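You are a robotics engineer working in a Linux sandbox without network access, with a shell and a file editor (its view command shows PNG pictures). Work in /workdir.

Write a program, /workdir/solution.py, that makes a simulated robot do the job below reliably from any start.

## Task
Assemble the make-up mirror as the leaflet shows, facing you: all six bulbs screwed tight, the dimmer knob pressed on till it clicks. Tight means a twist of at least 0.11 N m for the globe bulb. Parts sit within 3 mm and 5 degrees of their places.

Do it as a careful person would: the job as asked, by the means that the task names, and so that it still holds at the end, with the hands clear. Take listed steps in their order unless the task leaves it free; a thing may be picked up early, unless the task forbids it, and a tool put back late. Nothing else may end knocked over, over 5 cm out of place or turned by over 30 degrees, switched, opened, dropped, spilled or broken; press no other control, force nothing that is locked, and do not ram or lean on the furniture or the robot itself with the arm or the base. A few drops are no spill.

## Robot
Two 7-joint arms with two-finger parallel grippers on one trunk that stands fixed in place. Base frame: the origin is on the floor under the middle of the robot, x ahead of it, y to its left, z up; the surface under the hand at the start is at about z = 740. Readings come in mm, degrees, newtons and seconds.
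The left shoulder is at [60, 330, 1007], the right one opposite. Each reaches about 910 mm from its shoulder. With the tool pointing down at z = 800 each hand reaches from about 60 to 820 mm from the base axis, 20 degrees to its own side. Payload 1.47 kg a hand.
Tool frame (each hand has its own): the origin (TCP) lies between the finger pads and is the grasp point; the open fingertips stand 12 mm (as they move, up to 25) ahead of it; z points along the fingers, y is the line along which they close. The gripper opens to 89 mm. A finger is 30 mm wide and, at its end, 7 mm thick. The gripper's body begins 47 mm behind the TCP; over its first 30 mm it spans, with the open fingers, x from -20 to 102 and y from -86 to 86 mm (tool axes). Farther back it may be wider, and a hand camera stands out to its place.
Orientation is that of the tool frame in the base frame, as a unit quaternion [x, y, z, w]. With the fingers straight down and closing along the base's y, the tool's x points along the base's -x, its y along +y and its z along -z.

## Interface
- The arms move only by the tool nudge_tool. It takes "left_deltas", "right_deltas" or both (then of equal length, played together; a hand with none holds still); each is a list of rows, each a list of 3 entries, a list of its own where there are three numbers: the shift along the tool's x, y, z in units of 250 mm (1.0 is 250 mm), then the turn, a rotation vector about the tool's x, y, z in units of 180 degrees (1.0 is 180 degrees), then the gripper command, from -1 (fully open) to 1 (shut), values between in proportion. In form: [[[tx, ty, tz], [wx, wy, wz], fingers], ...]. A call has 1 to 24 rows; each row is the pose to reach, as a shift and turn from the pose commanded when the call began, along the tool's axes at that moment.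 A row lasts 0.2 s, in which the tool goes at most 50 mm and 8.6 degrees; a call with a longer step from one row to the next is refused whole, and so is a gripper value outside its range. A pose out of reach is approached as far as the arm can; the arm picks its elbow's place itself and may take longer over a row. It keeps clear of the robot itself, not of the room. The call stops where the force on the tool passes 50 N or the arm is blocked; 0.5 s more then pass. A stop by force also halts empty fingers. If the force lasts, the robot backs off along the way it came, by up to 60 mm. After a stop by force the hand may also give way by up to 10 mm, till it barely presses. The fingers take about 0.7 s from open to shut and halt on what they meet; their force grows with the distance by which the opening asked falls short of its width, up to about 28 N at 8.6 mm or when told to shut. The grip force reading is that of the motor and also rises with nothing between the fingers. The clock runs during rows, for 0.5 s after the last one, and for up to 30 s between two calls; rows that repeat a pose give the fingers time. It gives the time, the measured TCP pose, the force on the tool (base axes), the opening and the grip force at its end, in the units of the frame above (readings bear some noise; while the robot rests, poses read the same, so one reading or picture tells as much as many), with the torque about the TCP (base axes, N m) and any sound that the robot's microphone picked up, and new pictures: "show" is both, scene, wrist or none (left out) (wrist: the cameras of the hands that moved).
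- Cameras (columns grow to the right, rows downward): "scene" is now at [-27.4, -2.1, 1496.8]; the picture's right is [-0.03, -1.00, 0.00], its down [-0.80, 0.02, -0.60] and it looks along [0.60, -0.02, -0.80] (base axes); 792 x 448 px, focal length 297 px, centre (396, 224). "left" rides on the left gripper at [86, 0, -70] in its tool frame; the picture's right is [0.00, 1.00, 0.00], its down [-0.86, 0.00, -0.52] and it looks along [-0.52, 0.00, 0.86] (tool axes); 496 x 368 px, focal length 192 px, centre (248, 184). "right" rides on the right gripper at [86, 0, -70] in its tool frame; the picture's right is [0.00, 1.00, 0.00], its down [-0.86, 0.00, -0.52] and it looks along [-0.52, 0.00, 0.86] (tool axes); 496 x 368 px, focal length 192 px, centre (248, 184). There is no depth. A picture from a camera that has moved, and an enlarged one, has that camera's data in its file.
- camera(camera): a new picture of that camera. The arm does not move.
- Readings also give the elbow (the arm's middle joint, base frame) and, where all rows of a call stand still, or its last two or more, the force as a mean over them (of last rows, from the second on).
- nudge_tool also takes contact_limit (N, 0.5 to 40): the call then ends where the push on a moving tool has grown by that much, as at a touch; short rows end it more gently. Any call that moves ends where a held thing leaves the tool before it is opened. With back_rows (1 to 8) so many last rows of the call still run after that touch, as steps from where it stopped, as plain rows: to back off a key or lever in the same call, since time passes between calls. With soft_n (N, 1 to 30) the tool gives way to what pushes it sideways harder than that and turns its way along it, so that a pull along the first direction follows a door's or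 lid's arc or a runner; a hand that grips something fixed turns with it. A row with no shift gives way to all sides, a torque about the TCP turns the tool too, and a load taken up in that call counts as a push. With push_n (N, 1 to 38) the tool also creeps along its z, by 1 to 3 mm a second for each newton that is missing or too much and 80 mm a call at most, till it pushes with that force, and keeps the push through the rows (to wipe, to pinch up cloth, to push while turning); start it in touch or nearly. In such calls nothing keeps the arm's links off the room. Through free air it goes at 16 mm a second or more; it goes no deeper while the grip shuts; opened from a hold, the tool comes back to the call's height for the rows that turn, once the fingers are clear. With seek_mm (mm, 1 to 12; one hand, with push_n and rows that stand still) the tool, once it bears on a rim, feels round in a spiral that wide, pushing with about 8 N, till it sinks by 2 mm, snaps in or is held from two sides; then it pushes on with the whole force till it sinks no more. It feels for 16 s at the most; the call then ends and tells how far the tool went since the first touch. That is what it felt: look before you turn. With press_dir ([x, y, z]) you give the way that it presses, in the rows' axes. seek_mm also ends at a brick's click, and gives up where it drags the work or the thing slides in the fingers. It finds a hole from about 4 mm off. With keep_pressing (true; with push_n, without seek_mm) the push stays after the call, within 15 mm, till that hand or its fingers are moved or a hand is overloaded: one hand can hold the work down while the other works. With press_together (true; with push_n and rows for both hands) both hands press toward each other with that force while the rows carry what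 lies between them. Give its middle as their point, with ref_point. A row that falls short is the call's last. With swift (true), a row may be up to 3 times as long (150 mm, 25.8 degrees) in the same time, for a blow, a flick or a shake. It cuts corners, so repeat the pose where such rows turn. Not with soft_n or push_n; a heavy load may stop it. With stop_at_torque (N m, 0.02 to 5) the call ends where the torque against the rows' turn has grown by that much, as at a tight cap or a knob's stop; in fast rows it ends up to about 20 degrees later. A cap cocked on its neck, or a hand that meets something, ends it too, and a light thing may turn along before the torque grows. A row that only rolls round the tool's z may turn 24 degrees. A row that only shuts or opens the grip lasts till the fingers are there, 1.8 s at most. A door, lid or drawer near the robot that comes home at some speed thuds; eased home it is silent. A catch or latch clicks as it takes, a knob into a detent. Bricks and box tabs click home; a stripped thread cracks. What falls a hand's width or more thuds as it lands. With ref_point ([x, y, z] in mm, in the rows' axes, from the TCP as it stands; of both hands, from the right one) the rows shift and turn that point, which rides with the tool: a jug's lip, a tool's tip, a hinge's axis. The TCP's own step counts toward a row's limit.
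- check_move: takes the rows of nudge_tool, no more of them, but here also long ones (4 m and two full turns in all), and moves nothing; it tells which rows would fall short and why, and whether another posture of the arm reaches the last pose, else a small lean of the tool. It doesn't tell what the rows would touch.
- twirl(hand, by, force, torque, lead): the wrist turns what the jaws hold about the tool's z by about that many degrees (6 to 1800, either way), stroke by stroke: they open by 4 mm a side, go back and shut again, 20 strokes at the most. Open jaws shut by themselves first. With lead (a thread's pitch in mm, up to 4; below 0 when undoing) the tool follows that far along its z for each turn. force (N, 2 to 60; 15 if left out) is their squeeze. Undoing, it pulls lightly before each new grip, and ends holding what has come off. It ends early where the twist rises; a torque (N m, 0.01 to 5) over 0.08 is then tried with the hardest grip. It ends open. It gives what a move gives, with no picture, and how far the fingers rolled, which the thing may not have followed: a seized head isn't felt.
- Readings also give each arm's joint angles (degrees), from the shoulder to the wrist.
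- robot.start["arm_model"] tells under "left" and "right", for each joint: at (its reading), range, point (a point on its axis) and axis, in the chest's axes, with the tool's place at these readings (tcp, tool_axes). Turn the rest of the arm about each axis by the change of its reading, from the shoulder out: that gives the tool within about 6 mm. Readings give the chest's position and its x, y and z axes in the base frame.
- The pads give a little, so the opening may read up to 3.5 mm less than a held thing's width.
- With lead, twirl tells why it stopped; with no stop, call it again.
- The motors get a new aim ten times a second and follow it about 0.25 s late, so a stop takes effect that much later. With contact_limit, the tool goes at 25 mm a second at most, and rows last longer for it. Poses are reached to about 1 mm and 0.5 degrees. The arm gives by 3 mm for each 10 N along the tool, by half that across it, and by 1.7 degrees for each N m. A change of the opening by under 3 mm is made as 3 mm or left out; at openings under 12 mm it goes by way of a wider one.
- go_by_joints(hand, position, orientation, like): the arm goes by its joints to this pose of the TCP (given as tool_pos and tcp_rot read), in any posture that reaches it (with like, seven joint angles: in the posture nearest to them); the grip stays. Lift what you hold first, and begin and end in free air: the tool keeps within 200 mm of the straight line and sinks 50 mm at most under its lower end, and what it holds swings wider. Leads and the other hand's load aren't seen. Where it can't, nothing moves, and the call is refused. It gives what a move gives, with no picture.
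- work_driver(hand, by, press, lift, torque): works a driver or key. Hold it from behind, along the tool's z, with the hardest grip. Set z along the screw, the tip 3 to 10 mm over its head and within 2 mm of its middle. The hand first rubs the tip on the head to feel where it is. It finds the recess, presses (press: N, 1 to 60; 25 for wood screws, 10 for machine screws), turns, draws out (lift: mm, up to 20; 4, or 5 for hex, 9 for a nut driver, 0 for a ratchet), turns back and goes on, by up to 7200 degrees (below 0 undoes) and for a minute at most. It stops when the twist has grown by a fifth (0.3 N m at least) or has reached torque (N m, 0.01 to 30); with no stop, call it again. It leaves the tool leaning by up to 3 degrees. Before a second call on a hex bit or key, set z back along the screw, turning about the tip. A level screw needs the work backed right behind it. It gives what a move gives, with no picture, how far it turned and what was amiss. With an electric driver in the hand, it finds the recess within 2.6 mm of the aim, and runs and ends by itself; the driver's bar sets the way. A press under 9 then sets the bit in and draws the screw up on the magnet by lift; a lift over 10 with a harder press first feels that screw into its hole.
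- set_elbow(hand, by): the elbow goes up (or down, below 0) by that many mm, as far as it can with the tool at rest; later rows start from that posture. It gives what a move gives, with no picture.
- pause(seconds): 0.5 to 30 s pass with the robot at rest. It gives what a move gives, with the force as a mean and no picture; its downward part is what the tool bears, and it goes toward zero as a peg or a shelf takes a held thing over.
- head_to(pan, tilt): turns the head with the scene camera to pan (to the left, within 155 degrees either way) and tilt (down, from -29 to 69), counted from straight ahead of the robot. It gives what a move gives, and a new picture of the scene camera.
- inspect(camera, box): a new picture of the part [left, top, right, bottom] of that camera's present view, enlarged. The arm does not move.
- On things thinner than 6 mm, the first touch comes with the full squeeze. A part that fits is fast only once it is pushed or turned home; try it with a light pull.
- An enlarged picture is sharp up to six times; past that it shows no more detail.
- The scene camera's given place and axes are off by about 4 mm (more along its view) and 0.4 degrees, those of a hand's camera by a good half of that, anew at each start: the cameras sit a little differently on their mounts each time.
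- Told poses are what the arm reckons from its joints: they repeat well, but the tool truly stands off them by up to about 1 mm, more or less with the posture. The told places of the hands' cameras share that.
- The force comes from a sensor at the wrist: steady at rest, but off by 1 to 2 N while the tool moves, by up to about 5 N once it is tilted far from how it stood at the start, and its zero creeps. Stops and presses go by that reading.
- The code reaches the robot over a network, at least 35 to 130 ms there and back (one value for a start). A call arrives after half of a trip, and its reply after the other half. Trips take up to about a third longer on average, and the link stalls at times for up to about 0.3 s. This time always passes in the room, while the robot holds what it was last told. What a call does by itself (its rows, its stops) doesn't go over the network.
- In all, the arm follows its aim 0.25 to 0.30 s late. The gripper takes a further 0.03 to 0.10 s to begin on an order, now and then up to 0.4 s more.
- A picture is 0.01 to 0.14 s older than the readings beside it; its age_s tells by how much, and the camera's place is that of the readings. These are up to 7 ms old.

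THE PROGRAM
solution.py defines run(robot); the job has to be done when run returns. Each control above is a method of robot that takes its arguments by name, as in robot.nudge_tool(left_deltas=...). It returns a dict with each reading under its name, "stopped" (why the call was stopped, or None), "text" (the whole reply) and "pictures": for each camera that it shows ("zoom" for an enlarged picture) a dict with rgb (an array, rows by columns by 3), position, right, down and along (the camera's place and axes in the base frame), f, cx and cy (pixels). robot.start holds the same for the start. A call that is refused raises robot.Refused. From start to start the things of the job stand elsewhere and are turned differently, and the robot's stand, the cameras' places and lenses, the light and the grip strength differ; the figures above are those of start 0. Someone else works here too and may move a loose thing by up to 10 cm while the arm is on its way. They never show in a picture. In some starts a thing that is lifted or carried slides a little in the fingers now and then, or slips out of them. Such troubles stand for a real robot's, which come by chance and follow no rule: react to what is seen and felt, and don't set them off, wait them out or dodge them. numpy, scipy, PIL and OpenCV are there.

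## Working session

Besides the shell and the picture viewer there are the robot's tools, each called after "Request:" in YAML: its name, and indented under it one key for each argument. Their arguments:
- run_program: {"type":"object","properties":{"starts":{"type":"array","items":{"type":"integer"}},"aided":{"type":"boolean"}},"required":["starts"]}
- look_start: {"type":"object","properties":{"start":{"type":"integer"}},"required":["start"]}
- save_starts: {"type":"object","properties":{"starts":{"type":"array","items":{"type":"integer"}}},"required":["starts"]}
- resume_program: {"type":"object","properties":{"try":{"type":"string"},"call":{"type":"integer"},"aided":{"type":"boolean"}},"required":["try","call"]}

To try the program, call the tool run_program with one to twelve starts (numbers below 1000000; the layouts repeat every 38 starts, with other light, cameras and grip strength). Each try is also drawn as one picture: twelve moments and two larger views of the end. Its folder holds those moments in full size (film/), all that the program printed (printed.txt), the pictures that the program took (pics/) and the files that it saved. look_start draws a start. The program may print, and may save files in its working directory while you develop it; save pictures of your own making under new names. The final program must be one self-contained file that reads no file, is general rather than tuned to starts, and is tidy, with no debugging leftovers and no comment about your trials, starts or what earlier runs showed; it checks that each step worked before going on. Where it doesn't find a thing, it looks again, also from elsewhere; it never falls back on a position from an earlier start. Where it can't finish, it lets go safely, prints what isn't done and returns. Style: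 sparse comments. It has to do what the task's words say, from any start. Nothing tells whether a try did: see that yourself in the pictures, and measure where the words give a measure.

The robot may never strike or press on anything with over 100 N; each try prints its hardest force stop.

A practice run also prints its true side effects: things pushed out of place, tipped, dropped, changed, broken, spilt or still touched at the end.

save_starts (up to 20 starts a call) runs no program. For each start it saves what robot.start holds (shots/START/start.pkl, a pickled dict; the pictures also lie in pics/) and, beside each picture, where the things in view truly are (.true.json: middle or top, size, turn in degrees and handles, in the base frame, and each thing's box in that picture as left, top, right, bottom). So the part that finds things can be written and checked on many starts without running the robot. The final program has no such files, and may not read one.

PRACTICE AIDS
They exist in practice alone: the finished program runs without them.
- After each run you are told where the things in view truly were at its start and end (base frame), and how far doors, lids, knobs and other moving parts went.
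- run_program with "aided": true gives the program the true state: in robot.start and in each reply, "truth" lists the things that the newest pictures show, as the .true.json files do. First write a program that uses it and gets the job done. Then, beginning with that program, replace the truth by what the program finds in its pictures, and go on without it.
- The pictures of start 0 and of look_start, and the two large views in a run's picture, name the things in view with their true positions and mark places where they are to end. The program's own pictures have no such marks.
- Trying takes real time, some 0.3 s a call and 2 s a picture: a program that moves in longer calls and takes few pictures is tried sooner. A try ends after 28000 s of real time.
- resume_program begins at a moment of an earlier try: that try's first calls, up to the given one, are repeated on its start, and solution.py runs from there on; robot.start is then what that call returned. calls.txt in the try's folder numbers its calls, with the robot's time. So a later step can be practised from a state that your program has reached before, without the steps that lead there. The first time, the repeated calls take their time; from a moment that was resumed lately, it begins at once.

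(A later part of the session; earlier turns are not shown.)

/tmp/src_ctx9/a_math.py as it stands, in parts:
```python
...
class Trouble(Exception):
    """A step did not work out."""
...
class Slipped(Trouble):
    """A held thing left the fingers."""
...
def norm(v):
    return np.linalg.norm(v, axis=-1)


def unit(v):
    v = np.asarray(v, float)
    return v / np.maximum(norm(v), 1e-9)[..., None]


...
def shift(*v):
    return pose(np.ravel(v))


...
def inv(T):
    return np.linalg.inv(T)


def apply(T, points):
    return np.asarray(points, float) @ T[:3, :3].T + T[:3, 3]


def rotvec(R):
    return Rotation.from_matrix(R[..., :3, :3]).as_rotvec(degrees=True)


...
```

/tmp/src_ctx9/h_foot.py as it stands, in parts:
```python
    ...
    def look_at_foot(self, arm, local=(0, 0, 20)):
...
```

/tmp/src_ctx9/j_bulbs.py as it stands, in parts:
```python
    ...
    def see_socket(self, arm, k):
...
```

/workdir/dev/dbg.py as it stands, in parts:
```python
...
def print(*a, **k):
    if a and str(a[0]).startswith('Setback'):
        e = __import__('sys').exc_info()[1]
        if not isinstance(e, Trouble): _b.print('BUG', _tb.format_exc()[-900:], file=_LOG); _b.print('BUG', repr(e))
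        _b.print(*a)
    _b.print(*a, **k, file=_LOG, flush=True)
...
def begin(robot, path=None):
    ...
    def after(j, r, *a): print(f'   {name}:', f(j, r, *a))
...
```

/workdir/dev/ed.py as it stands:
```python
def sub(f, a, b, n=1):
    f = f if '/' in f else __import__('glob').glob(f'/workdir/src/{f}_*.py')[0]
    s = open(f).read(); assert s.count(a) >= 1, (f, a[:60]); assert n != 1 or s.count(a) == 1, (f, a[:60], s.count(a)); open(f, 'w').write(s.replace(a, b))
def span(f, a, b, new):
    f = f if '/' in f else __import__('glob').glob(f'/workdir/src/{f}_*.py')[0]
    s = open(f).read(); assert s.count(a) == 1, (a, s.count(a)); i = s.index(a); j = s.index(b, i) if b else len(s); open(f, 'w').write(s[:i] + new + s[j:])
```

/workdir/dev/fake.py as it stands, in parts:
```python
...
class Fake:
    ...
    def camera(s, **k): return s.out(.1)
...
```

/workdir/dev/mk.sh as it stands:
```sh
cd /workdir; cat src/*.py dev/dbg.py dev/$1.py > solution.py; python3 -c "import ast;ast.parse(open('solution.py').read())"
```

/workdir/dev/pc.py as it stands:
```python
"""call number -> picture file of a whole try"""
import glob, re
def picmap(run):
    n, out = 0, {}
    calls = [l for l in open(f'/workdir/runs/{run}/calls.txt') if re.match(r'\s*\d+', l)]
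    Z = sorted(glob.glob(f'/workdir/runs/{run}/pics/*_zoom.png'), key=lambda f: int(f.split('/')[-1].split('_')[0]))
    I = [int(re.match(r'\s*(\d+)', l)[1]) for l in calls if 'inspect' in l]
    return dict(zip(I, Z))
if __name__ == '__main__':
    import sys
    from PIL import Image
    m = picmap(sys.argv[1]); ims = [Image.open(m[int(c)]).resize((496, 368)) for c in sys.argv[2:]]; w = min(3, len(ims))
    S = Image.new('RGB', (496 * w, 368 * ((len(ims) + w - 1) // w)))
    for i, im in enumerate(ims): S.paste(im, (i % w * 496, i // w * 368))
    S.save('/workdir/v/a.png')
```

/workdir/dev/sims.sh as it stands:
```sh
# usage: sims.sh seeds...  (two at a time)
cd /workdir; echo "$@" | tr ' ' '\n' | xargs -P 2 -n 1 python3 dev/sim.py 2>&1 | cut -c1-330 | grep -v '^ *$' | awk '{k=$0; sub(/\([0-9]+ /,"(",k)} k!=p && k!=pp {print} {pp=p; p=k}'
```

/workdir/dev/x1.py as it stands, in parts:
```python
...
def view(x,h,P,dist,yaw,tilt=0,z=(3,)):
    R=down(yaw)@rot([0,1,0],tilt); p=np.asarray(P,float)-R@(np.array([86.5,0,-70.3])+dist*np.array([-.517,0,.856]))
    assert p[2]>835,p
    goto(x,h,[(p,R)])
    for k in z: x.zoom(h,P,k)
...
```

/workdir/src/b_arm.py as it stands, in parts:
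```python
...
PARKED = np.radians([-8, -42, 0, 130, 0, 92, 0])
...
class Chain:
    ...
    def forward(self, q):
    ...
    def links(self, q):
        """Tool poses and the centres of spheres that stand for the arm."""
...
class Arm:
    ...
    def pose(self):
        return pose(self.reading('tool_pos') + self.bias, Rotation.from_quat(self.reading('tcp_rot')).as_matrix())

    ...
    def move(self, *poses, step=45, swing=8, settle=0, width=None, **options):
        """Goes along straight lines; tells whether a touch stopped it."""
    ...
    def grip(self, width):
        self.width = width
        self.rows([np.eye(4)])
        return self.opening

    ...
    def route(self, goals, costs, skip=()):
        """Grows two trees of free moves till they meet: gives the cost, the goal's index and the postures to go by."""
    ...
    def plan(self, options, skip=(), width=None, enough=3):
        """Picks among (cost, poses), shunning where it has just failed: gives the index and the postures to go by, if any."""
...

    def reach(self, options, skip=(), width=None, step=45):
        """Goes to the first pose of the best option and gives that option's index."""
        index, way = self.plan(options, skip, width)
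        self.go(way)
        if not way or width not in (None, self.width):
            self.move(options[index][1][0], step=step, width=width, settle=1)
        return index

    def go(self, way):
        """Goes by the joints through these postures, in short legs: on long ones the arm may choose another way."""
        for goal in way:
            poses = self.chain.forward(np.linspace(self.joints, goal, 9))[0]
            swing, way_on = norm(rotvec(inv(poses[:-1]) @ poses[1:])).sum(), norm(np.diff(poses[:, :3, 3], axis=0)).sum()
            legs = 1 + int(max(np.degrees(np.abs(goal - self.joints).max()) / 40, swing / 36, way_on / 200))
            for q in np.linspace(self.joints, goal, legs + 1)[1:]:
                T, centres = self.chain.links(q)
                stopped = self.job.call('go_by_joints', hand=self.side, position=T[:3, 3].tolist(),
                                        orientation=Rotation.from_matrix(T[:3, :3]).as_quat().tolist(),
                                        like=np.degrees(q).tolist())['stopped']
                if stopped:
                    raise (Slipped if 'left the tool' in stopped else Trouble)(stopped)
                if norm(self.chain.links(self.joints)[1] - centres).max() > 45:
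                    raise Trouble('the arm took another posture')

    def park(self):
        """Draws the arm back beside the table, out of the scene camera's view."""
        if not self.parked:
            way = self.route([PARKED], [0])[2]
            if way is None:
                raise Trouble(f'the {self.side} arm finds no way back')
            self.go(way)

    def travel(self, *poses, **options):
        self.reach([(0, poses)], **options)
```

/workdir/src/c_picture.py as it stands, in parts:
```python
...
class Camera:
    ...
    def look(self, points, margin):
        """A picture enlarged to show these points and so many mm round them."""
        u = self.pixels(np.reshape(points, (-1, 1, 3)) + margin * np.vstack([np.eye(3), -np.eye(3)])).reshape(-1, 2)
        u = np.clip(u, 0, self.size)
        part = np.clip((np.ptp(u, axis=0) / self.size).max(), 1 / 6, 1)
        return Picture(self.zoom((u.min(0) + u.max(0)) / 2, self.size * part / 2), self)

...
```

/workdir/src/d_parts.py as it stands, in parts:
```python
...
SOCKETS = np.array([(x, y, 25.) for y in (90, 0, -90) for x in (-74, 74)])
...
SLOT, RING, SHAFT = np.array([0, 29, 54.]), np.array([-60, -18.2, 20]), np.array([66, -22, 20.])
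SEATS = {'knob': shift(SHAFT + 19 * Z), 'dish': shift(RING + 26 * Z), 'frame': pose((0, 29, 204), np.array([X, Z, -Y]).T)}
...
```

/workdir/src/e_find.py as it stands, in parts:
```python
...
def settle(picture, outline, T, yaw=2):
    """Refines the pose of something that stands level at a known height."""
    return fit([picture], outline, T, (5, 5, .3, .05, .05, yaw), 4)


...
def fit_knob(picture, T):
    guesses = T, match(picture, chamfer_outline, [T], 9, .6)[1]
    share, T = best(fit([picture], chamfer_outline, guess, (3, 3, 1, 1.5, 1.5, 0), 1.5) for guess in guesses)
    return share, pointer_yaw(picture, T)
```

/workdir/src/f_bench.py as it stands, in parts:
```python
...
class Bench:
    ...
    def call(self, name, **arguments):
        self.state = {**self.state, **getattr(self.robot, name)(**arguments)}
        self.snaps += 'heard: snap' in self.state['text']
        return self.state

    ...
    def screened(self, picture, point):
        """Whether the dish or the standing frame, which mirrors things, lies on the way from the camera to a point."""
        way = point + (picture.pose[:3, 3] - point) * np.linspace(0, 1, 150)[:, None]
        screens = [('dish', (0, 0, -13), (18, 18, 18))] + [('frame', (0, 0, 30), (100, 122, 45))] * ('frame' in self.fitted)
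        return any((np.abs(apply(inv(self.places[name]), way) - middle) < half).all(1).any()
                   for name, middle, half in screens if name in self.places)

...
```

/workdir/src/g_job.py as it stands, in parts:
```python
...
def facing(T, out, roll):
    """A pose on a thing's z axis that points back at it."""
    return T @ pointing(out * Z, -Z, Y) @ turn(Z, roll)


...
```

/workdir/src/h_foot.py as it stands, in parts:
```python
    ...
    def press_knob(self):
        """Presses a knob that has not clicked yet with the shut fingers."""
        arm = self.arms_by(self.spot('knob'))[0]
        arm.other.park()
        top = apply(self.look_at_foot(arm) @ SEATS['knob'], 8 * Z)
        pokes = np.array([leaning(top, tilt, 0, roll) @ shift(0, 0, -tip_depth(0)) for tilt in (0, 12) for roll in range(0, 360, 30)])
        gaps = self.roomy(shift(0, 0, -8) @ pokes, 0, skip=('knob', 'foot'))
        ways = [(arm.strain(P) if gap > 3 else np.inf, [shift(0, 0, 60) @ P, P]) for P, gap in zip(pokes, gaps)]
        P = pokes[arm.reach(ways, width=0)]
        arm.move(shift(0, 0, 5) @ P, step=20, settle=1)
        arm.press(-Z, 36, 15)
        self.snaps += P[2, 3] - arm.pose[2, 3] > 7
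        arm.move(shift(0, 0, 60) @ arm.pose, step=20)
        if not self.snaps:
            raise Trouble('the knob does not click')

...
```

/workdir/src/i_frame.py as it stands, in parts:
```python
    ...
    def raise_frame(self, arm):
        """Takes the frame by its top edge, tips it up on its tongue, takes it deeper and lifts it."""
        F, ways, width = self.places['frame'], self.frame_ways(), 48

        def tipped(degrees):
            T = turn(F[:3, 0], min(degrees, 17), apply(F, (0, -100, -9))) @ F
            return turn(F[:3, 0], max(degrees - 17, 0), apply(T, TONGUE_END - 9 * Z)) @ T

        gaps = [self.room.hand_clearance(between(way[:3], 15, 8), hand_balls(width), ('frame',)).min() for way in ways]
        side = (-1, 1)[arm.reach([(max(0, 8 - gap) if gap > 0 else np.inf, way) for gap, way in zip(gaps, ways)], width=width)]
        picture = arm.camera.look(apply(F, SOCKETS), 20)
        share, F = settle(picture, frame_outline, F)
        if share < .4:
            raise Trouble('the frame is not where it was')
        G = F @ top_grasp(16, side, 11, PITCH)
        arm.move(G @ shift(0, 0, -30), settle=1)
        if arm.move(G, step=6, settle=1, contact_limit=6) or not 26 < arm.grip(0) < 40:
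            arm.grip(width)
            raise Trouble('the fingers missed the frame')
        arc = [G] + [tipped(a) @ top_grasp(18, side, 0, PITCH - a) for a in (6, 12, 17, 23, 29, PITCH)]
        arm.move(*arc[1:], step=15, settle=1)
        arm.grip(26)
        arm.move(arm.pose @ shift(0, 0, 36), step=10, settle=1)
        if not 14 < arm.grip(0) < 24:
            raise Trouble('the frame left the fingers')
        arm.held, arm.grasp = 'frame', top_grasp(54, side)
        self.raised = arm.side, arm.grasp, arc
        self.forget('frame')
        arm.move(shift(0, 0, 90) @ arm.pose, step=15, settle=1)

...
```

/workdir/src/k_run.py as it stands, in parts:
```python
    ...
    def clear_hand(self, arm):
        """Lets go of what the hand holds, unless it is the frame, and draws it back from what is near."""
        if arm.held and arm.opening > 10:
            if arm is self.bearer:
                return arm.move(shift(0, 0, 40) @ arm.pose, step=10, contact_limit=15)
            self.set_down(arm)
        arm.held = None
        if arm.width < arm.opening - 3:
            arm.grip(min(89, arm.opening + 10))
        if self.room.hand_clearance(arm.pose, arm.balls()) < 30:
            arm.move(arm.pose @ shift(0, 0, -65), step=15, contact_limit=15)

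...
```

View /workdir/v/a.png

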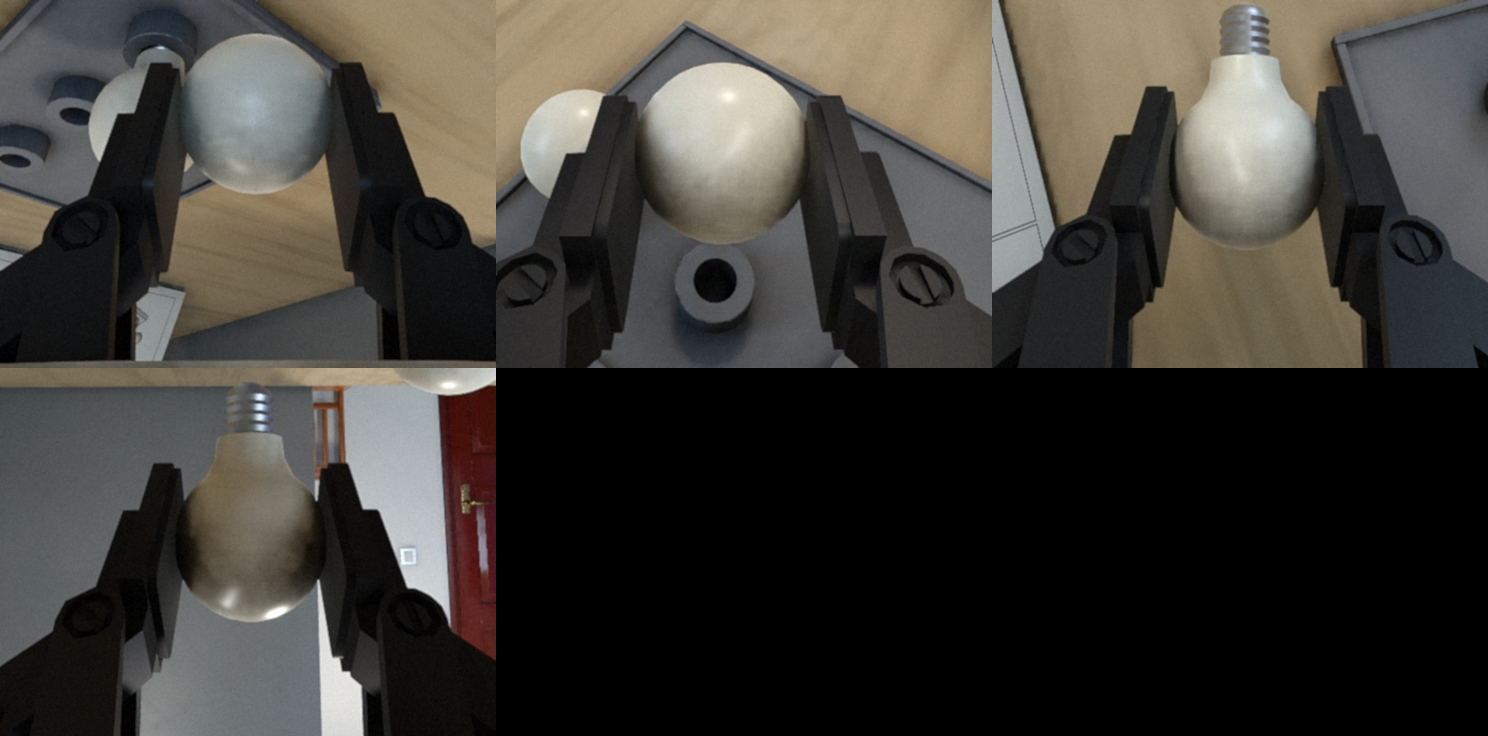

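```bash
cd /workdir && grep -l "left the tool" runs/*/log.txt; grep -h "left the tool" runs/*/log.txt | cut -c1-60,150-330 | head; grep -c thud runs/03*/log.txt | grep -v ":0"; grep -h "^Setback\|^!! take" runs/03[0-9]*/log.txt | sort | uniq -c | sort -rn; grep -ho "heard: [a-z ]*" runs/03*/log.txt | sort | uniq -c; grep "^Setback" runs/03[0-9]*/log.txt | grep "missed\|where it was" | cut -c6-100
```

```text
runs/035_start7/log.txt
#26 t=34.2 go_b R like=[-40 -62 0 120 -34 66 16] off=2 p=[1817] stops so far: 4, the hardest at 56 N | stopped (right hand): the held thing left the tool; the commanded pose is now the measured one
runs/031_start4/log.txt:1
     10 !! take: the bulb is not where it was
      6 Setback: a bulb is not seen in its socket.
      5 Setback: the arm took another posture.
      5 Setback: a bulb does not go into its holder.
      3 Setback: the fingers met something by the bulb.
      3 !! take: the fingers met something by the bulb
      2 Setback: the bulb is not where it was.
      1 Setback: the foot is not where it was.
      1 Setback: the fingers missed the knob.
      1 Setback: the fingers missed the dish.
      1 Setback: the fingers missed the bulb.
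      1 Setback: the fingers met something by the foot.
      1 Setback: the bulb sits askew in the fingers.
      1 Setback: stopped (right hand): the arm was blocked (hand on something outside); the commanded pose is now the measured one.
      1 !! take: the foot is not where it was
      1 !! take: the fingers missed the knob
      1 !! take: the fingers missed the dish
      1 !! take: the fingers missed the bulb
      1 !! take: the fingers met something by the foot
      1 !! take: the arm took another posture
     24 heard: snap
      1 heard: thud
034_start4/log.txt:Setback: the foot is not where it was.
036_start48/log.txt:Setback: the fingers missed the bulb.
036_start52/log.txt:Setback: the fingers missed the knob.
036_start52/log.txt:Setback: the bulb is not where it was.
037_start92/log.txt:Setback: the fingers missed the dish.
037_start92/log.txt:Setback: the bulb is not where it was.
```

```bash
cd /workdir && for r in 034_start4 036_start48 036_start52 037_start92 031_start4 030_start6 ; do echo $r; grep "^>> take\|^!! take\|^>> fit_frame" runs/$r/log.txt | head -14 | sed 's/>> take //; s/the fingers //' | tr '\n' ';' | cut -c1-420; echo; done; for r in runs/03[0-8]*; do n=$(grep -c "^!! take: the bulb is not where" $r/log.txt); [ $n -gt 0 ] && echo $r $n; done
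```

```text
034_start4
right foot;!! take: the foot is not where it was;left foot;right knob;left dish;>> fit_frame;right bulb 23;!! take: the bulb is not where it was;right bulb 22;right bulb 23;right bulb 25;left bulb 21;left bulb 24;left bulb 24;

036_start48
left foot;right knob;left dish;>> fit_frame;right bulb 18;right bulb 17;right bulb 15;left bulb 20;!! take: the bulb is not where it was;left bulb 19;!! take: missed the bulb;>> fit_frame;left bulb 25;left bulb 26;

036_start52
right foot;right knob;!! take: missed the knob;right knob;left dish;>> fit_frame;right bulb 23;right bulb 22;right bulb 23;right bulb 25;left bulb 24;left bulb 26;left bulb 26;left bulb 21;

037_start92
right foot;right knob;left dish;!! take: missed the dish;left dish;>> fit_frame;left bulb 23;left bulb 26;!! take: the bulb is not where it was;left bulb 25;left bulb 26;left bulb 26;right bulb 22;right bulb 24;

031_start4
right foot;right knob;left dish;>> fit_frame;right bulb 18;right bulb 16;right bulb 19;left bulb 15;left bulb 17;left bulb 17;left bulb 20;right bulb 19;right bulb 16;right bulb 18;

030_start6
left foot;right knob;left dish;>> fit_frame;right bulb 15;!! take: the bulb is not where it was;right bulb 16;right bulb 18;>> fit_frame;right bulb 22;right bulb 25;left bulb 26;left bulb 23;left bulb 24;

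runs/030_start3 1
runs/030_start6 1
runs/031_start2 1
runs/034_start4 1
runs/036_start48 1
runs/036_start52 1
runs/037_start92 2
runs/037_start93 1
runs/038_start117 1
```

```bash
cd /workdir && python3 - <<'E'
exec(open('dev/ed.py').read())
sub('f', '''lies on the way from the camera to a point."""
        way = point + (picture.pose[:3, 3] - point) * np.linspace(0, 1, 150)[:, None]''', '''lies on the camera's line of sight to a point."""
        way = point + unit(picture.pose[:3, 3] - point) * np.arange(-30, 600, 5)[:, None]''')
span('b', "    def reach(self, options", "    def travel(", '''    def reach(self, options, skip=(), width=None, step=45):
        """Goes to the first pose of the best option and gives that option's index."""
        for _ in range(3):
            index, way = self.plan(options, skip, width)
            if self.go(way):
                if not way or width not in (None, self.width):
                    self.move(options[index][1][0], step=step, width=width, settle=1)
                return index
        raise Trouble(f'the {self.side} arm does not keep to its way')

    def go(self, way):
        """Goes by the joints through these postures, in short legs; tells whether the arm kept to them."""
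        for goal in way:
            poses = self.chain.forward(np.linspace(self.joints, goal, 9))[0]
            swing, way_on = norm(rotvec(inv(poses[:-1]) @ poses[1:])).sum(), norm(np.diff(poses[:, :3, 3], axis=0)).sum()
            legs = 1 + int(max(np.degrees(np.abs(goal - self.joints).max()) / 40, swing / 36, way_on / 200))
            for q in np.linspace(self.joints, goal, legs + 1)[1:]:
                T, centres = self.chain.links(q)
                stopped = self.job.call('go_by_joints', hand=self.side, position=T[:3, 3].tolist(),
                                        orientation=Rotation.from_matrix(T[:3, :3]).as_quat().tolist(),
                                        like=np.degrees(q).tolist())['stopped']
                if stopped:
                    raise (Slipped if 'left the tool' in stopped else Trouble)(stopped)
                if norm(self.chain.links(self.joints)[1] - centres).max() > 45:
                    return False
        return True

    def park(self):
        """Draws the arm back beside the table, out of the scene camera's view."""
        for _ in range(3):
            way = [] if self.parked else self.route([PARKED], [0])[2]
            if way is not None and self.go(way):
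                return
        raise Trouble(f'the {self.side} arm finds no way back')

''')
sub('h', '''        top = apply(self.look_at_foot(arm) @ SEATS['knob'], 8 * Z)
''', '''        seat = self.look_at_foot(arm, SHAFT) @ SEATS['knob']
        share, T = fit_knob(arm.camera.look(seat[:3, 3], 35), shift(0, 0, 5) @ seat)
        if share < .5 or norm((T - seat)[:2, 3]) > 4:
            self.fitted.remove('knob')
            raise Trouble('the knob is not on its shaft')
        top = apply(seat, 8 * Z)
''')
sub('i', '''        if arm.move(G, step=6, settle=1, contact_limit=6) or not 26 < arm.grip(0) < 40:
            arm.grip(width)
            raise Trouble('the fingers missed the frame')
''', '''        if arm.move(G, step=6, settle=1, contact_limit=6):
            raise Trouble('the fingers met something by the frame')
        share, T = settle(self.scene.look(apply(F, SOCKETS), 30), frame_outline, F)
        if share < .3 or norm((T - F)[:3, 3]) > 5:
            raise Trouble('the frame is not where it was')
        if not 26 < arm.grip(0) < 40:
            arm.grip(width)
            raise Trouble('the fingers missed the frame')
''')
E
for r in 038_start19 038_start121 038_start130 038_start117; do echo $r; grep -n "^== saved\|^>> fit_\|^>> turn_foot\|^>> hand_over\|^>> insert_frame\|>> right_frame" runs/$r/log.txt | sed 's/.*saved c[0-9]* at call//; s/.*>> //' | tr '\n' ' ' | cut -c1-300; echo; done; grep -n -B12 ">> hand_over" runs/038_start117/log.txt | cut -c1-150 | head -30
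```

```text
038_start19
 49 turn_foot  65 fit_knob  95 fit_dish  121 fit_frame hand_over left insert_frame right  302 fit_bulb  409 fit_bulb  452 fit_bulb  507 fit_bulb  585 fit_bulb  641 fit_bulb  699 right_frame 

038_start121
 52 turn_foot  68 fit_knob  94 fit_dish  124 fit_frame hand_over left insert_frame right  360 fit_bulb  434 fit_bulb  488 fit_bulb  547 fit_bulb  625 fit_bulb  673 fit_bulb  729 right_frame 

038_start130
 52 turn_foot  68 fit_knob  100 fit_dish  126 fit_frame hand_over left insert_frame right  350 fit_bulb  425 fit_bulb  480 fit_bulb  535 fit_bulb  610 fit_bulb  669 fit_bulb  685 fit_bulb  741 right_frame 

038_start117
 63 turn_foot  82 fit_knob  112 fit_dish  138 fit_frame hand_over left insert_frame right  289 fit_bulb  406 fit_bulb  451 fit_bulb  505 fit_bulb  586 fit_bulb  635 fit_bulb  697 right_frame 

312-!! stand_bulb: a bulb is hemmed in
313-#251 t=311.6 go_b L like=[21 -24 -17 139 37 72 -22] off=1 p=[379.2 174.7 1014.9] F=[-0.5 -0.7 2.7] T=[0.32 -0.07 0.04] op=51.3 q=[20 -24 -16 139 3
314-#252 t=313.1 go_b L like=[49 -7 -34 149 73 52 -44] off=3 p=[391.5 84.8 891.4] F=[-1.1 -1.1 3.4] T=[0.50 -0.07 0.12] op=51.3 q=[46 -6 -31 149 74 53
315-#253 t=314.1 nudg2 L  p=[391.0 82.6 890.2] F=[-1.1 -0.9 3.4] T=[0.48 -0.06 0.12] op=48.3 q=[46 -6 -31 149 74 52 -44] 
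316-#255 t=315.4 nudg3 L  p=[390.3 66.3 809.0] F=[-1.1 -1.0 3.3] T=[0.47 -0.07 0.12] op=48.3 q=[46 12 -29 145 90 58 -60] 
317-#256 t=317.4 nudg7 L contact_limit=6 p=[388.5 40.9 791.9] F=[-1.2 -0.9 3.2] T=[0.45 -0.08 0.13] op=48.3 q=[48 16 -26 143 96 57 -62] 
318-#257 t=318.9 nudg1 L  p=[388.6 42.3 792.2] F=[-1.5 1.9 3.4] T=[0.02 0.00 -0.02] op=34.7 q=[47 16 -26 144 96 58 -63] 
319-#258 t=322.5 nudg15 L  p=[387.4 -7.5 930.2] F=[-1.1 -0.3 1.3] T=[0.42 -0.12 0.13] op=20.0 q=[52 -6 -21 143 79 44 -33] 
320-#259 t=323.5 nudg1 L  p=[387.5 -7.6 930.1] F=[-1.2 0.7 1.8] T=[0.49 -0.07 0.13] op=26.5 q=[52 -6 -21 143 79 44 -33] 
321-#260 t=325.1 nudg5 L  p=[386.5 -36.7 908.8] F=[-0.8 1.1 1.7] T=[0.44 -0.07 0.13] op=26.5 q=[54 -0 -19 140 86 43 -37] 
322-#261 t=326.0 nudg1 L  p=[386.6 -37.0 908.8] F=[-1.0 -0.1 3.2] T=[0.24 -0.07 0.12] op=20.0 q=[54 -0 -19 140 87 43 -38] 
323-#262 t=328.0 nudg7 L  p=[387.0 -37.6 999.0] F=[-1.2 -1.0 -1.7] T=[0.86 -0.08 0.13] op=20.0 q=[56 -12 -21 138 69 42 -17] 
324:>> hand_over left
```

```bash
cd /workdir && python3 - <<'E'
exec(open('dev/ed.py').read())
sub('k', '''        if arm.held and arm.opening > 10:
''', '''        if arm.held and arm.grip(0) > 10:
''')
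E
cat > dev/e17.py <<'E'
N = {}
def nth(tag, n):
    N[tag] = N.get(tag, 0) + 1
    if N[tag] == n: print('@@ FAULT', tag); return True
def drop(arm):
    arm.grip(arm.opening + 14); arm.grip(0); raise Slipped('injected drop')
def hook(cls, name, before=None, after=None):
    f = getattr(cls, name)
    def g(s, *a, **k):
        r = before(s, *a) if before else None
        if r is not None: return r
        r = f(s, *a, **k)
        if after: after(s, *a)
        return r
    setattr(cls, name, g)
def faults(*kinds):
    if 'knob' in kinds: hook(Arm, 'press', lambda arm, way, force, *a: True if arm.held == 'knob' and force > 10 else None)
    if 'side' in kinds: hook(Bench, 'lift', after=lambda j, arm: arm.held.startswith('bulb') and nth('side', 2) and drop(arm))
    if 'dropknob' in kinds: hook(Bench, 'lift', after=lambda j, arm: arm.held == 'knob' and nth('dropknob', 1) and drop(arm))
    if 'dropdish' in kinds: hook(Bench, 'lift', after=lambda j, arm: arm.held == 'dish' and nth('dropdish', 1) and drop(arm))
    if 'end' in kinds: hook(Job, 'fetch_bulb', after=lambda j, arm, name: nth('end', 2) and drop(arm))
    def moved(j, arm):
        if nth('lay', 1):
            arm.move(shift(0, 0, 1) @ arm.pose); j.fitted.discard('foot'); raise Trouble('injected: the foot is not where it was')
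    if 'lay' in kinds: hook(Job, 'insert_frame', moved)
    def loose(j, arm, k, first, span):
        if k >= 4 and nth('socket', 2):
            M = j.see_socket(arm, k); arm.move(facing(M, 46, first) @ arm.grasp, step=15, settle=1); return 0
    if 'socket' in kinds: hook(Job, 'start_thread', loose)
def run(robot):
    faults('knob', 'side', 'end', 'lay', 'socket')
    go(begin(robot))
E
sh dev/sims.sh 3 12 | cut -c1-300; sh dev/mk.sh e17
```

```text
12 [ 368. -109.] foot [698. -89.] t=1038 cpu=49 rB| rF66 {opts=0 ik=0 follow=0 margin=0 pace=0 arm=0 hand=0} rB lay rK lD lB| lB| lB| rB| rB| rB k5:135 rB k3:300 rB k1:300 lB k4:135 lB k2:300 lB k0:300 lean lean OK
3 [ 221. -115.] foot [ 556. -145.] t=1046 cpu=53 rF34 rK lD lB| lB| rB| rB| rB| lB lay lB| lB k4:135 lB k2:300 lB k0:300 rB k5:105 rB k3:300 rB k1:300 lean lean OK
```

Request:
run_program:
  starts: [152,153,158,163]
  aided: true

```text
start 152: the program ran to its end; ended at 2691 s after 2386 calls; force stops 0; side effects: none; picture: runs/039_start152/film.png
truly, at the start (base frame, mm): mirror foot middle [672.0, 16.0, 767.0], turned -113.0 degrees; mirror frame middle [435.0, 36.0, 789.0], turned -2.0 degrees; ring dish middle [582.0, 330.0, 761.0], turned -88.0 degrees; dimmer knob middle [565.0, -215.0, 757.0], turned -179.0 degrees; globe bulb middle [352.0, 247.0, 756.0], turned 23.0 degrees; globe bulb middle [514.0, 334.0, 764.0], turned -65.0 degrees; globe bulb middle [576.0, 246.0, 766.0], turned 118.0 degrees; globe bulb middle [625.0, -181.0, 764.0], turned 157.0 degrees; globe bulb middle [554.0, -101.0, 756.0], turned 68.0 degrees; globe bulb middle [387.0, -377.0, 756.0], turned 124.0 degrees; grey bulb board middle [554.0, 299.0, 750.0], turned -88.0 degrees; frame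 rest middle [434.0, 32.0, 756.0], turned -92.0 degrees; black bulb board middle [555.0, -235.0, 750.0], turned -90.0 degrees; bulb mirror leaflet middle [815.0, 421.0, 873.0], turned -92.0 degrees
truly, at the end (base frame, mm): mirror foot middle [606.0, -15.0, 767.0], turned -90.0 degrees; mirror frame middle [432.0, -15.0, 788.0], turned -1.0 degrees; ring dish middle [589.0, 45.0, 773.0], turned -157.0 degrees; dimmer knob middle [584.0, -81.0, 770.0], turned -91.0 degrees; globe bulb middle [540.0, 267.0, 778.0], turned 154.0 degrees; globe bulb middle [601.0, 270.0, 778.0], turned -141.0 degrees; globe bulb middle [481.0, 265.0, 778.0], turned 25.0 degrees; globe bulb middle [540.0, -210.0, 778.0], turned -55.0 degrees; globe bulb middle [480.0, -209.0, 778.0], turned -30.0 degrees; globe bulb middle [601.0, -208.0, 778.0], turned -89.0 degrees; grey bulb board middle [554.0, 299.0, 750.0], turned -88.0 degrees; black bulb board middle [556.0, -240.0, 750.0], turned -88.0 degrees
Setback: injected drop.
Setback: injected: the foot is not where it was.
Setback: the frame is not where it was.
Setback: the frame left the fingers.
Setback: the frame is not where it was.
Setback: no frame is to be seen.
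Setback: the frame is not where it was.
Setback: no frame is to be seen.
Setback: the frame is not where it was.
Setback: no frame is to be seen.
Setback: the frame is not where it was.
Setback: no frame is to be seen.
Setback: the frame is not where it was.
Setback: the frame is not where it was.
Setback: no frame is to be seen.
Setback: the frame is not where it was.
Setback: no frame is to be seen.
Setback: the frame is not where it was.
Setback: no frame is to be seen.
Setback: the frame is not where it was.
Setback: the frame is not where it was.
Setback: no frame is to be seen.
Setback: the frame is not where it was.
Setback: no frame is to be seen.
Setback: the frame is not where it was.
setbacks 25 fitted 3 tight 0 cpu 287

start 153: the program ran to its end; ended at 1306 s after 938 calls; force stops 0; side effects: none; picture: runs/039_start153/film.png
truly, at the start (base frame, mm): mirror foot middle [663.0, -140.0, 767.0], turned -100.0 degrees; mirror frame middle [418.0, -119.0, 789.0], turned 6.0 degrees; ring dish middle [587.0, 183.0, 761.0], turned -92.0 degrees; dimmer knob middle [463.0, -446.0, 757.0], turned -100.0 degrees; globe bulb middle [481.0, 162.0, 764.0], turned 23.0 degrees; globe bulb middle [596.0, 86.0, 769.0], turned 93.0 degrees; globe bulb middle [665.0, 191.0, 764.0], turned -71.0 degrees; globe bulb middle [413.0, -366.0, 761.0], turned 119.0 degrees; globe bulb middle [492.0, -366.0, 767.0], turned 146.0 degrees; globe bulb middle [622.0, -347.0, 764.0], turned 70.0 degrees; grey bulb board middle [556.0, 155.0, 750.0], turned -92.0 degrees; frame rest middle [418.0, -123.0, 756.0], turned -84.0 degrees
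truly, at the end (base frame, mm): mirror foot middle [590.0, -79.0, 767.0], turned -90.0 degrees; mirror frame middle [611.0, -79.0, 913.0], turned -90.0 degrees; ring dish middle [572.0, -19.0, 773.0], turned -83.0 degrees; dimmer knob middle [568.0, -145.0, 770.0], turned -89.0 degrees; globe bulb middle [578.0, -5.0, 854.0], turned 90.0 degrees; globe bulb middle [577.0, -5.0, 1034.0], turned -90.0 degrees; globe bulb middle [578.0, -5.0, 944.0], turned 90.0 degrees; globe bulb middle [577.0, -153.0, 1034.0], turned -90.0 degrees; globe bulb middle [577.0, -153.0, 944.0], turned 92.0 degrees; globe bulb middle [577.0, -153.0, 854.0], turned 90.0 degrees; black bulb board middle [528.0, -399.0, 750.0], turned -95.0 degrees; frame rest middle [419.0, -126.0, 756.0], turned -84.0 degrees
Setback: injected drop.
Setback: injected: the foot is not where it was.
Setback: the frame is not where it was.
Setback: injected drop.
Setback: a bulb fell out of its socket.
setbacks 5 fitted 10 tight 6 cpu 119

start 158: the program ran to its end; ended at 291 s after 210 calls; force stops 0; side effects: none; picture: runs/039_start158/film.png
truly, at the start (base frame, mm): mirror foot middle [575.0, 88.0, 767.0], turned 145.0 degrees; mirror frame middle [339.0, 95.0, 789.0], turned -3.0 degrees; ring dish middle [382.0, 394.0, 761.0], turned 175.0 degrees; dimmer knob middle [439.0, -187.0, 757.0], turned 27.0 degrees; globe bulb middle [531.0, 313.0, 768.0], turned 58.0 degrees; globe bulb middle [414.0, 298.0, 764.0], turned -169.0 degrees; globe bulb middle [513.0, 360.0, 764.0], turned -76.0 degrees; globe bulb middle [510.0, -264.0, 764.0], turned -56.0 degrees; globe bulb middle [418.0, -221.0, 764.0], turned 60.0 degrees; globe bulb middle [524.0, -184.0, 764.0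], turned -5.0 degrees; grey bulb board middle [455.0, 355.0, 750.0], turned -90.0 degrees; black bulb board middle [445.0, -189.0, 750.0], turned -94.0 degrees; frame rest middle [338.0, 91.0, 756.0], turned -93.0 degrees; bulb mirror leaflet middle [710.0, 449.0, 873.0], turned -88.0 degrees
truly, at the end (base frame, mm): mirror foot middle [504.0, 25.0, 767.0], turned -90.0 degrees; mirror frame middle [339.0, 95.0, 789.0], turned -3.0 degrees; ring dish middle [382.0, 394.0, 761.0], turned 175.0 degrees; dimmer knob middle [439.0, -187.0, 757.0], turned 27.0 degrees; globe bulb middle [531.0, 313.0, 768.0], turned 58.0 degrees; globe bulb middle [414.0, 298.0, 764.0], turned -169.0 degrees; globe bulb middle [513.0, 360.0, 764.0], turned -76.0 degrees; globe bulb middle [513.0, -262.0, 764.0], turned -33.0 degrees; globe bulb middle [419.0, -226.0, 764.0], turned 44.0 degrees; globe bulb middle [524.0, -184.0, 764.0], turned -5.0 degrees; grey bulb board middle [455.0, 355.0, 750.0], turned -90.0 degrees; black bulb board middle [445.0, -188.0, 750.0], turned -94.0 degrees; pyjama shorts middle [606.0, -417.0, 774.0], its own corners (two of the hem, then the upper outer ends) [[616.0, -371.0, 741.0], [487.0, -380.0, 741.0], [488.0, -484.0, 745.0], [636.0, -510.0, 742.0]], the middle of its top edge [530.0, -437.0, 741.0], 18% lying open; frame rest middle [338.0, 91.0, 756.0], turned -93.0 degrees
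Setback: the fingers met something by the knob.
Setback: the fingers missed the knob.
Setback: the fingers missed the knob.
Setback: the fingers met something by the knob.
Setback: the fingers met something by the knob.
Setback: the fingers met something by the knob.
setbacks 6 fitted 1 tight 0 cpu 63

start 163: the program ran to its end; ended at 591 s after 444 calls; force stops 0; side effects: none; picture: runs/039_start163/film.png
truly, at the start (base frame, mm): mirror foot middle [778.0, -124.0, 767.0], turned 3.0 degrees; mirror frame middle [553.0, -131.0, 789.0], turned 1.0 degrees; ring dish middle [673.0, 203.0, 761.0], turned -161.0 degrees; dimmer knob middle [663.0, -442.0, 757.0], turned 86.0 degrees; globe bulb middle [604.0, 89.0, 765.0], turned 50.0 degrees; globe bulb middle [686.0, 92.0, 767.0], turned -42.0 degrees; globe bulb middle [586.0, 181.0, 764.0], turned 45.0 degrees; globe bulb middle [751.0, -458.0, 764.0], turned 33.0 degrees; globe bulb middle [610.0, -422.0, 764.0], turned 22.0 degrees; globe bulb middle [667.0, -250.0, 756.0], turned -46.0 degrees; frame rest middle [553.0, -135.0, 756.0], turned -89.0 degrees; black bulb board middle [650.0, -398.0, 750.0], turned -91.0 degrees; grey bulb board middle [629.0, 149.0, 750.0], turned -86.0 degrees
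truly, at the end (base frame, mm): mirror foot middle [721.0, -76.0, 767.0], turned -89.0 degrees; mirror frame middle [552.0, -134.0, 789.0], turned 0.0 degrees; ring dish middle [702.0, -16.0, 773.0], turned -130.0 degrees; dimmer knob middle [700.0, -143.0, 770.0], turned -89.0 degrees; globe bulb middle [619.0, 119.0, 778.0], turned -127.0 degrees; globe bulb middle [719.0, 100.0, 778.0], turned -4.0 degrees; globe bulb middle [478.0, 350.0, 756.0], turned 16.0 degrees; globe bulb middle [697.0, -369.0, 778.0], turned -103.0 degrees; globe bulb middle [576.0, -367.0, 778.0], turned -117.0 degrees; globe bulb middle [637.0, -367.0, 778.0], turned 167.0 degrees
Setback: injected drop.
Setback: injected: the foot is not where it was.
Setback: the left arm finds no way there.
Setback: the left arm finds no way there.
Setback: the left arm finds no way there.
Setback: the left arm finds no way there.
setbacks 6 fitted 2 tight 0 cpu 66
```

```bash
cd /workdir; grep -v go_b runs/039_start158/log.txt | sed -n '/>> fit_knob/,$p' | cut -c1-135 | grep -v "bulb .* at\|clear_hand\|foot at\|dish at\|frame at\|!! \|>> survey" | head -60; grep -n "inspect" runs/039_start158/calls.txt | sed -n 18,40p | cut -c1-80 | awk '{printf "%s ", $2}'
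```

```text
>> fit_knob
>> look_round right
#70 t=100.4 nudg2 R  p=[410.2 -163.2 911.8] F=[-0.5 -0.2 0.6] T=[0.06 -0.01 0.03] op=88.8 q=[-21 -30 59 149 -8 39 82] 
    knob at [439.2 -187.2 757.0] err [0.2 -0.2 -0.0] yaw 0.0/27.0 tilt 0.0/0 (#74)
>> take right knob
#79 t=113.5 nudg2 R  p=[406.5 -221.8 840.6] F=[0.0 0.0 0.2] T=[-0.02 0.01 0.00] op=37.3 q=[-106 -14 96 148 -106 -38 60] 
#81 t=114.5 nudg1 R  p=[418.1 -208.7 806.9] F=[-0.1 0.2 1.1] T=[0.04 0.07 0.02] op=37.5 q=[-119 -21 112 150 -91 -41 48] 
#82 t=115.9 nudg8 R contact_limit=5 p=[421.8 -205.5 798.8] F=[0.3 -0.2 -0.1] T=[0.03 0.05 0.02] op=37.3 q=[-121 -24 114 150 -87 -42 46]
Setback: the fingers met something by the knob.
#83 t=119.2 nudg5 R contact_limit=15 p=[400.9 -228.4 857.2] F=[-0.2 0.2 0.1] T=[-0.03 0.00 -0.01] op=37.3 q=[-91 -10 80 147 -115 -37 68
    knob at [440.7 -186.7 757.0] err [1.7 0.3 -0.0] yaw 0.0/27.0 tilt 0.0/0 (#92)
== saved c92 at call 92
>> fit_knob
>> look_round right
#96 t=134.7 nudg2 R  p=[410.4 -162.1 911.3] F=[-0.1 -0.8 0.7] T=[0.14 0.04 0.04] op=88.3 q=[-22 -30 60 149 -7 39 81] 
    knob at [439.6 -187.3 757.0] err [0.6 -0.3 -0.0] yaw -0.0/27.0 tilt 0.0/0 (#100)
>> take right knob
#102 t=145.4 nudg15 R  p=[406.5 -223.0 842.2] F=[0.1 -0.3 0.1] T=[0.02 0.03 0.02] op=36.8 q=[-8 -17 26 162 69 22 88] 
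#104 t=146.5 nudg1 R  p=[418.5 -208.4 810.1] F=[0.1 -0.5 0.5] T=[0.03 0.04 0.02] op=36.8 q=[-5 -5 27 157 82 15 76] 
#105 t=148.8 nudg8 R contact_limit=5 p=[428.1 -198.0 780.1] F=[0.3 -0.3 0.5] T=[0.02 0.07 0.03] op=36.8 q=[-4 5 28 151 97 9 61] 
#106 t=149.8 nudg1 R  p=[428.3 -197.9 780.5] F=[0.6 0.2 1.6] T=[-0.02 0.02 0.05] op=32.9 q=[-4 5 28 151 97 9 61] 
#107 t=150.9 nudg1 R  p=[428.1 -198.2 780.4] F=[0.1 -0.3 0.3] T=[0.03 0.04 0.02] op=37.5 q=[-4 5 28 151 98 9 60] 
Setback: the fingers missed the knob.
#108 t=154.2 nudg5 R contact_limit=15 p=[407.0 -221.0 837.8] F=[0.1 -0.2 0.3] T=[0.00 0.05 0.02] op=37.5 q=[-6 -16 26 162 71 20 88] 
    knob at [440.7 -186.7 757.0] err [1.7 0.3 -0.0] yaw 0.0/27.0 tilt 0.0/0 (#116)
== saved c116 at call 116
>> fit_knob
>> look_round right
#120 t=167.3 nudg2 R  p=[410.4 -162.0 912.0] F=[0.0 -0.4 0.3] T=[0.07 0.02 0.02] op=88.8 q=[-18 -27 55 149 -12 40 84] 
    knob at [439.4 -187.3 757.0] err [0.4 -0.3 -0.0] yaw -0.0/27.0 tilt 0.0/0 (#124)
>> take right knob
#129 t=179.7 nudg2 R  p=[406.5 -222.1 842.2] F=[0.2 -0.2 0.4] T=[0.01 0.05 0.03] op=36.8 q=[-106 -12 96 148 -108 -37 62] 
#131 t=180.7 nudg1 R  p=[418.3 -208.6 810.2] F=[0.0 0.0 0.7] T=[-0.01 0.02 0.00] op=36.8 q=[-120 -20 112 149 -93 -40 49] 
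#132 t=183.0 nudg8 R contact_limit=5 p=[429.0 -198.3 780.7] F=[0.1 0.1 0.6] T=[-0.05 0.04 0.00] op=36.8 q=[-125 -28 120 149 -81 -44 42]
#133 t=184.1 nudg1 R  p=[429.0 -198.2 780.9] F=[0.2 0.6 0.9] T=[-0.04 0.03 -0.01] op=30.8 q=[-125 -28 120 149 -81 -44 42] 
#134 t=185.1 nudg1 R  p=[428.9 -198.2 780.8] F=[-0.1 0.2 0.5] T=[-0.05 0.02 -0.01] op=37.3 q=[-125 -28 120 149 -81 -44 42] 
Setback: the fingers missed the knob.
#135 t=188.5 nudg5 R contact_limit=15 p=[408.1 -220.9 838.5] F=[0.2 -0.2 0.0] T=[0.03 0.04 0.02] op=37.3 q=[-111 -10 101 148 -108 -35 6
    knob at [440.7 -186.7 757.0] err [1.7 0.3 -0.0] yaw 0.0/27.0 tilt 0.0/0 (#145)
== saved c145 at call 145
>> fit_knob
>> look_round right
#149 t=204.2 nudg2 R  p=[411.2 -163.0 911.7] F=[-0.2 -0.6 0.6] T=[0.10 0.02 0.04] op=88.8 q=[-22 -30 60 149 -6 39 80] 
    knob at [439.4 -187.4 757.0] err [0.4 -0.4 -0.0] yaw 0.0/27.0 tilt 0.0/0 (#153)
>> take right knob
#157 t=215.7 nudg2 R  p=[439.7 -138.7 840.5] F=[0.0 -0.4 0.7] T=[0.09 0.00 0.00] op=37.3 q=[39 15 -2 120 -23 65 143] 
#159 t=216.7 nudg1 R  p=[440.7 -157.7 807.1] F=[0.2 -0.3 0.2] T=[0.05 0.02 -0.01] op=37.3 q=[38 17 -3 124 -25 59 143] 
#160 t=218.8 nudg8 R contact_limit=5 p=[439.4 -168.1 787.7] F=[-0.4 -0.5 0.7] T=[0.10 -0.04 0.02] op=37.3 q=[37 19 -4 126 -26 56 144] s
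Setback: the fingers met something by the knob.
#161 t=222.1 nudg5 R contact_limit=15 p=[441.0 -136.7 845.5] F=[-0.4 0.1 0.4] T=[0.01 -0.06 0.03] op=37.3 q=[39 15 -2 120 -23 66 142] 
    knob at [441.0 -186.3 757.0] err [2.0 0.7 -0.0] yaw 0.0/27.0 tilt 0.0/0 (#170)
== saved c170 at call 170
>> fit_knob
>> look_round right
#173 t=235.9 nudg2 R  p=[411.6 -162.1 911.7] F=[0.3 -0.5 0.9] T=[0.10 0.11 0.01] op=88.8 q=[-22 -30 60 149 -7 39 80] 
    knob at [439.7 -187.0 757.0] err [0.7 0.0 -0.0] yaw -0.0/27.0 tilt 0.0/0 (#177)
>> take right knob
#179 t=247.1 nudg18 R  p=[441.3 -139.1 839.4] F=[0.1 -0.3 0.5] T=[0.07 0.01 -0.01] op=36.3 q=[-11 24 52 118 -40 74 -24] 
#181 t=248.2 nudg1 R  p=[440.0 -158.3 806.9] F=[0.0 -0.1 0.8] T=[0.06 -0.01 0.00] op=36.3 q=[-11 26 50 122 -43 70 -22] 
#182 t=250.2 nudg8 R contact_limit=5 p=[440.3 -167.1 789.1] F=[-0.9 -0.9 1.1] T=[0.03 0.01 0.03] op=36.8 q=[-11 28 48 123 -45 68 -21] s
100.5 100.7 102.0 103.3 104.5 113.6 126.3 126.4 126.5 126.7 134.8 135.1 136.3 137.5 138.8 145.5 159.4 159.5 159.6 159.7 167.4 167.7 168.9 
```

```bash
cd /workdir && python3 dev/pc.py 039_start158 71 80 103 158; grep "^#7[1-9]\|bulb .* at" runs/039_start158/log.txt | sed -n 7,20p | cut -c1-150; grep "^#82 \|^#160 " runs/039_start158/log.txt | cut -c150-420
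```

```text
    bulb 15 at [412.1 -214.3 757.3] err [-5.9 6.7 -6.7] yaw -26.6/60.0 tilt 0.0/69 (#46)
    bulb 16 at [505.8 -254.2 757.3] err [-4.2 9.8 -6.7] yaw -26.6/-56.0 tilt 0.0/69 (#46)
    bulb 17 at [539.7 308.1 757.3] err [8.7 -4.9 -10.7] yaw -26.6/58.0 tilt 0.0/90 (#46)
    bulb 18 at [424.1 296.1 757.3] err [10.1 -1.9 -6.7] yaw -26.6/-169.0 tilt 0.0/69 (#46)
    bulb 19 at [511.8 371.9 757.3] err [-1.2 11.9 -6.7] yaw -26.6/-76.0 tilt 0.0/69 (#46)
    bulb 20 at [523.7 -194.4 757.3] err [-0.3 -10.4 -6.7] yaw -26.6/-5.0 tilt 0.0/69 (#46)
    bulb 16 at [510.4 -263.3 763.9] err [0.4 0.7 -0.1] yaw -142.9/-56.0 tilt 68.7/69 (#74)
    bulb 15 at [417.9 -220.6 764.4] err [-0.1 0.4 0.4] yaw -122.6/60.0 tilt 69.9/69 (#74)
    bulb 20 at [524.4 -184.4 764.0] err [0.4 -0.4 0.0] yaw -14.7/-5.0 tilt 70.1/69 (#74)
#76 t=108.9 go_b R like=[-50 -23 72 149 -42 14 75] off=1 p=[501.8 -203.2 898.1] F=[-0.3 -0.3 0.2] T=[0.04 0.00 0.03] op=88.8 q=[-50 -23 72 149 -41 14 
#77 t=110.3 go_b R like=[-79 -17 84 148 -75 -11 68] off=6 p=[497.8 -211.4 855.1] F=[0.1 -0.3 0.1] T=[0.05 0.03 0.02] op=88.8 q=[-77 -16 83 150 -69 -10
#78 t=111.9 go_b R like=[-108 -11 97 148 -109 -36 62] off=3 p=[406.6 -222.6 840.5] F=[-0.3 -0.5 0.3] T=[0.03 -0.02 0.00] op=88.8 q=[-106 -13 95 149 -1
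#79 t=113.5 nudg2 R  p=[406.5 -221.8 840.6] F=[0.0 0.0 0.2] T=[-0.02 0.01 0.00] op=37.3 q=[-106 -14 96 148 -106 -38 60] 
    bulb 21 at [418.1 -214.3 757.3] err [-4.9 7.7 -6.7] yaw -26.6/55.0 tilt 0.0/70 (#92)
w 4 (right hand): the force on the tool changed by as much as was asked; the commanded pose now lies on the row's line, as far along as the tool got
7 (right hand): the force on the tool changed by as much as was asked; the commanded pose now lies on the row's line, as far along as the tool got
```

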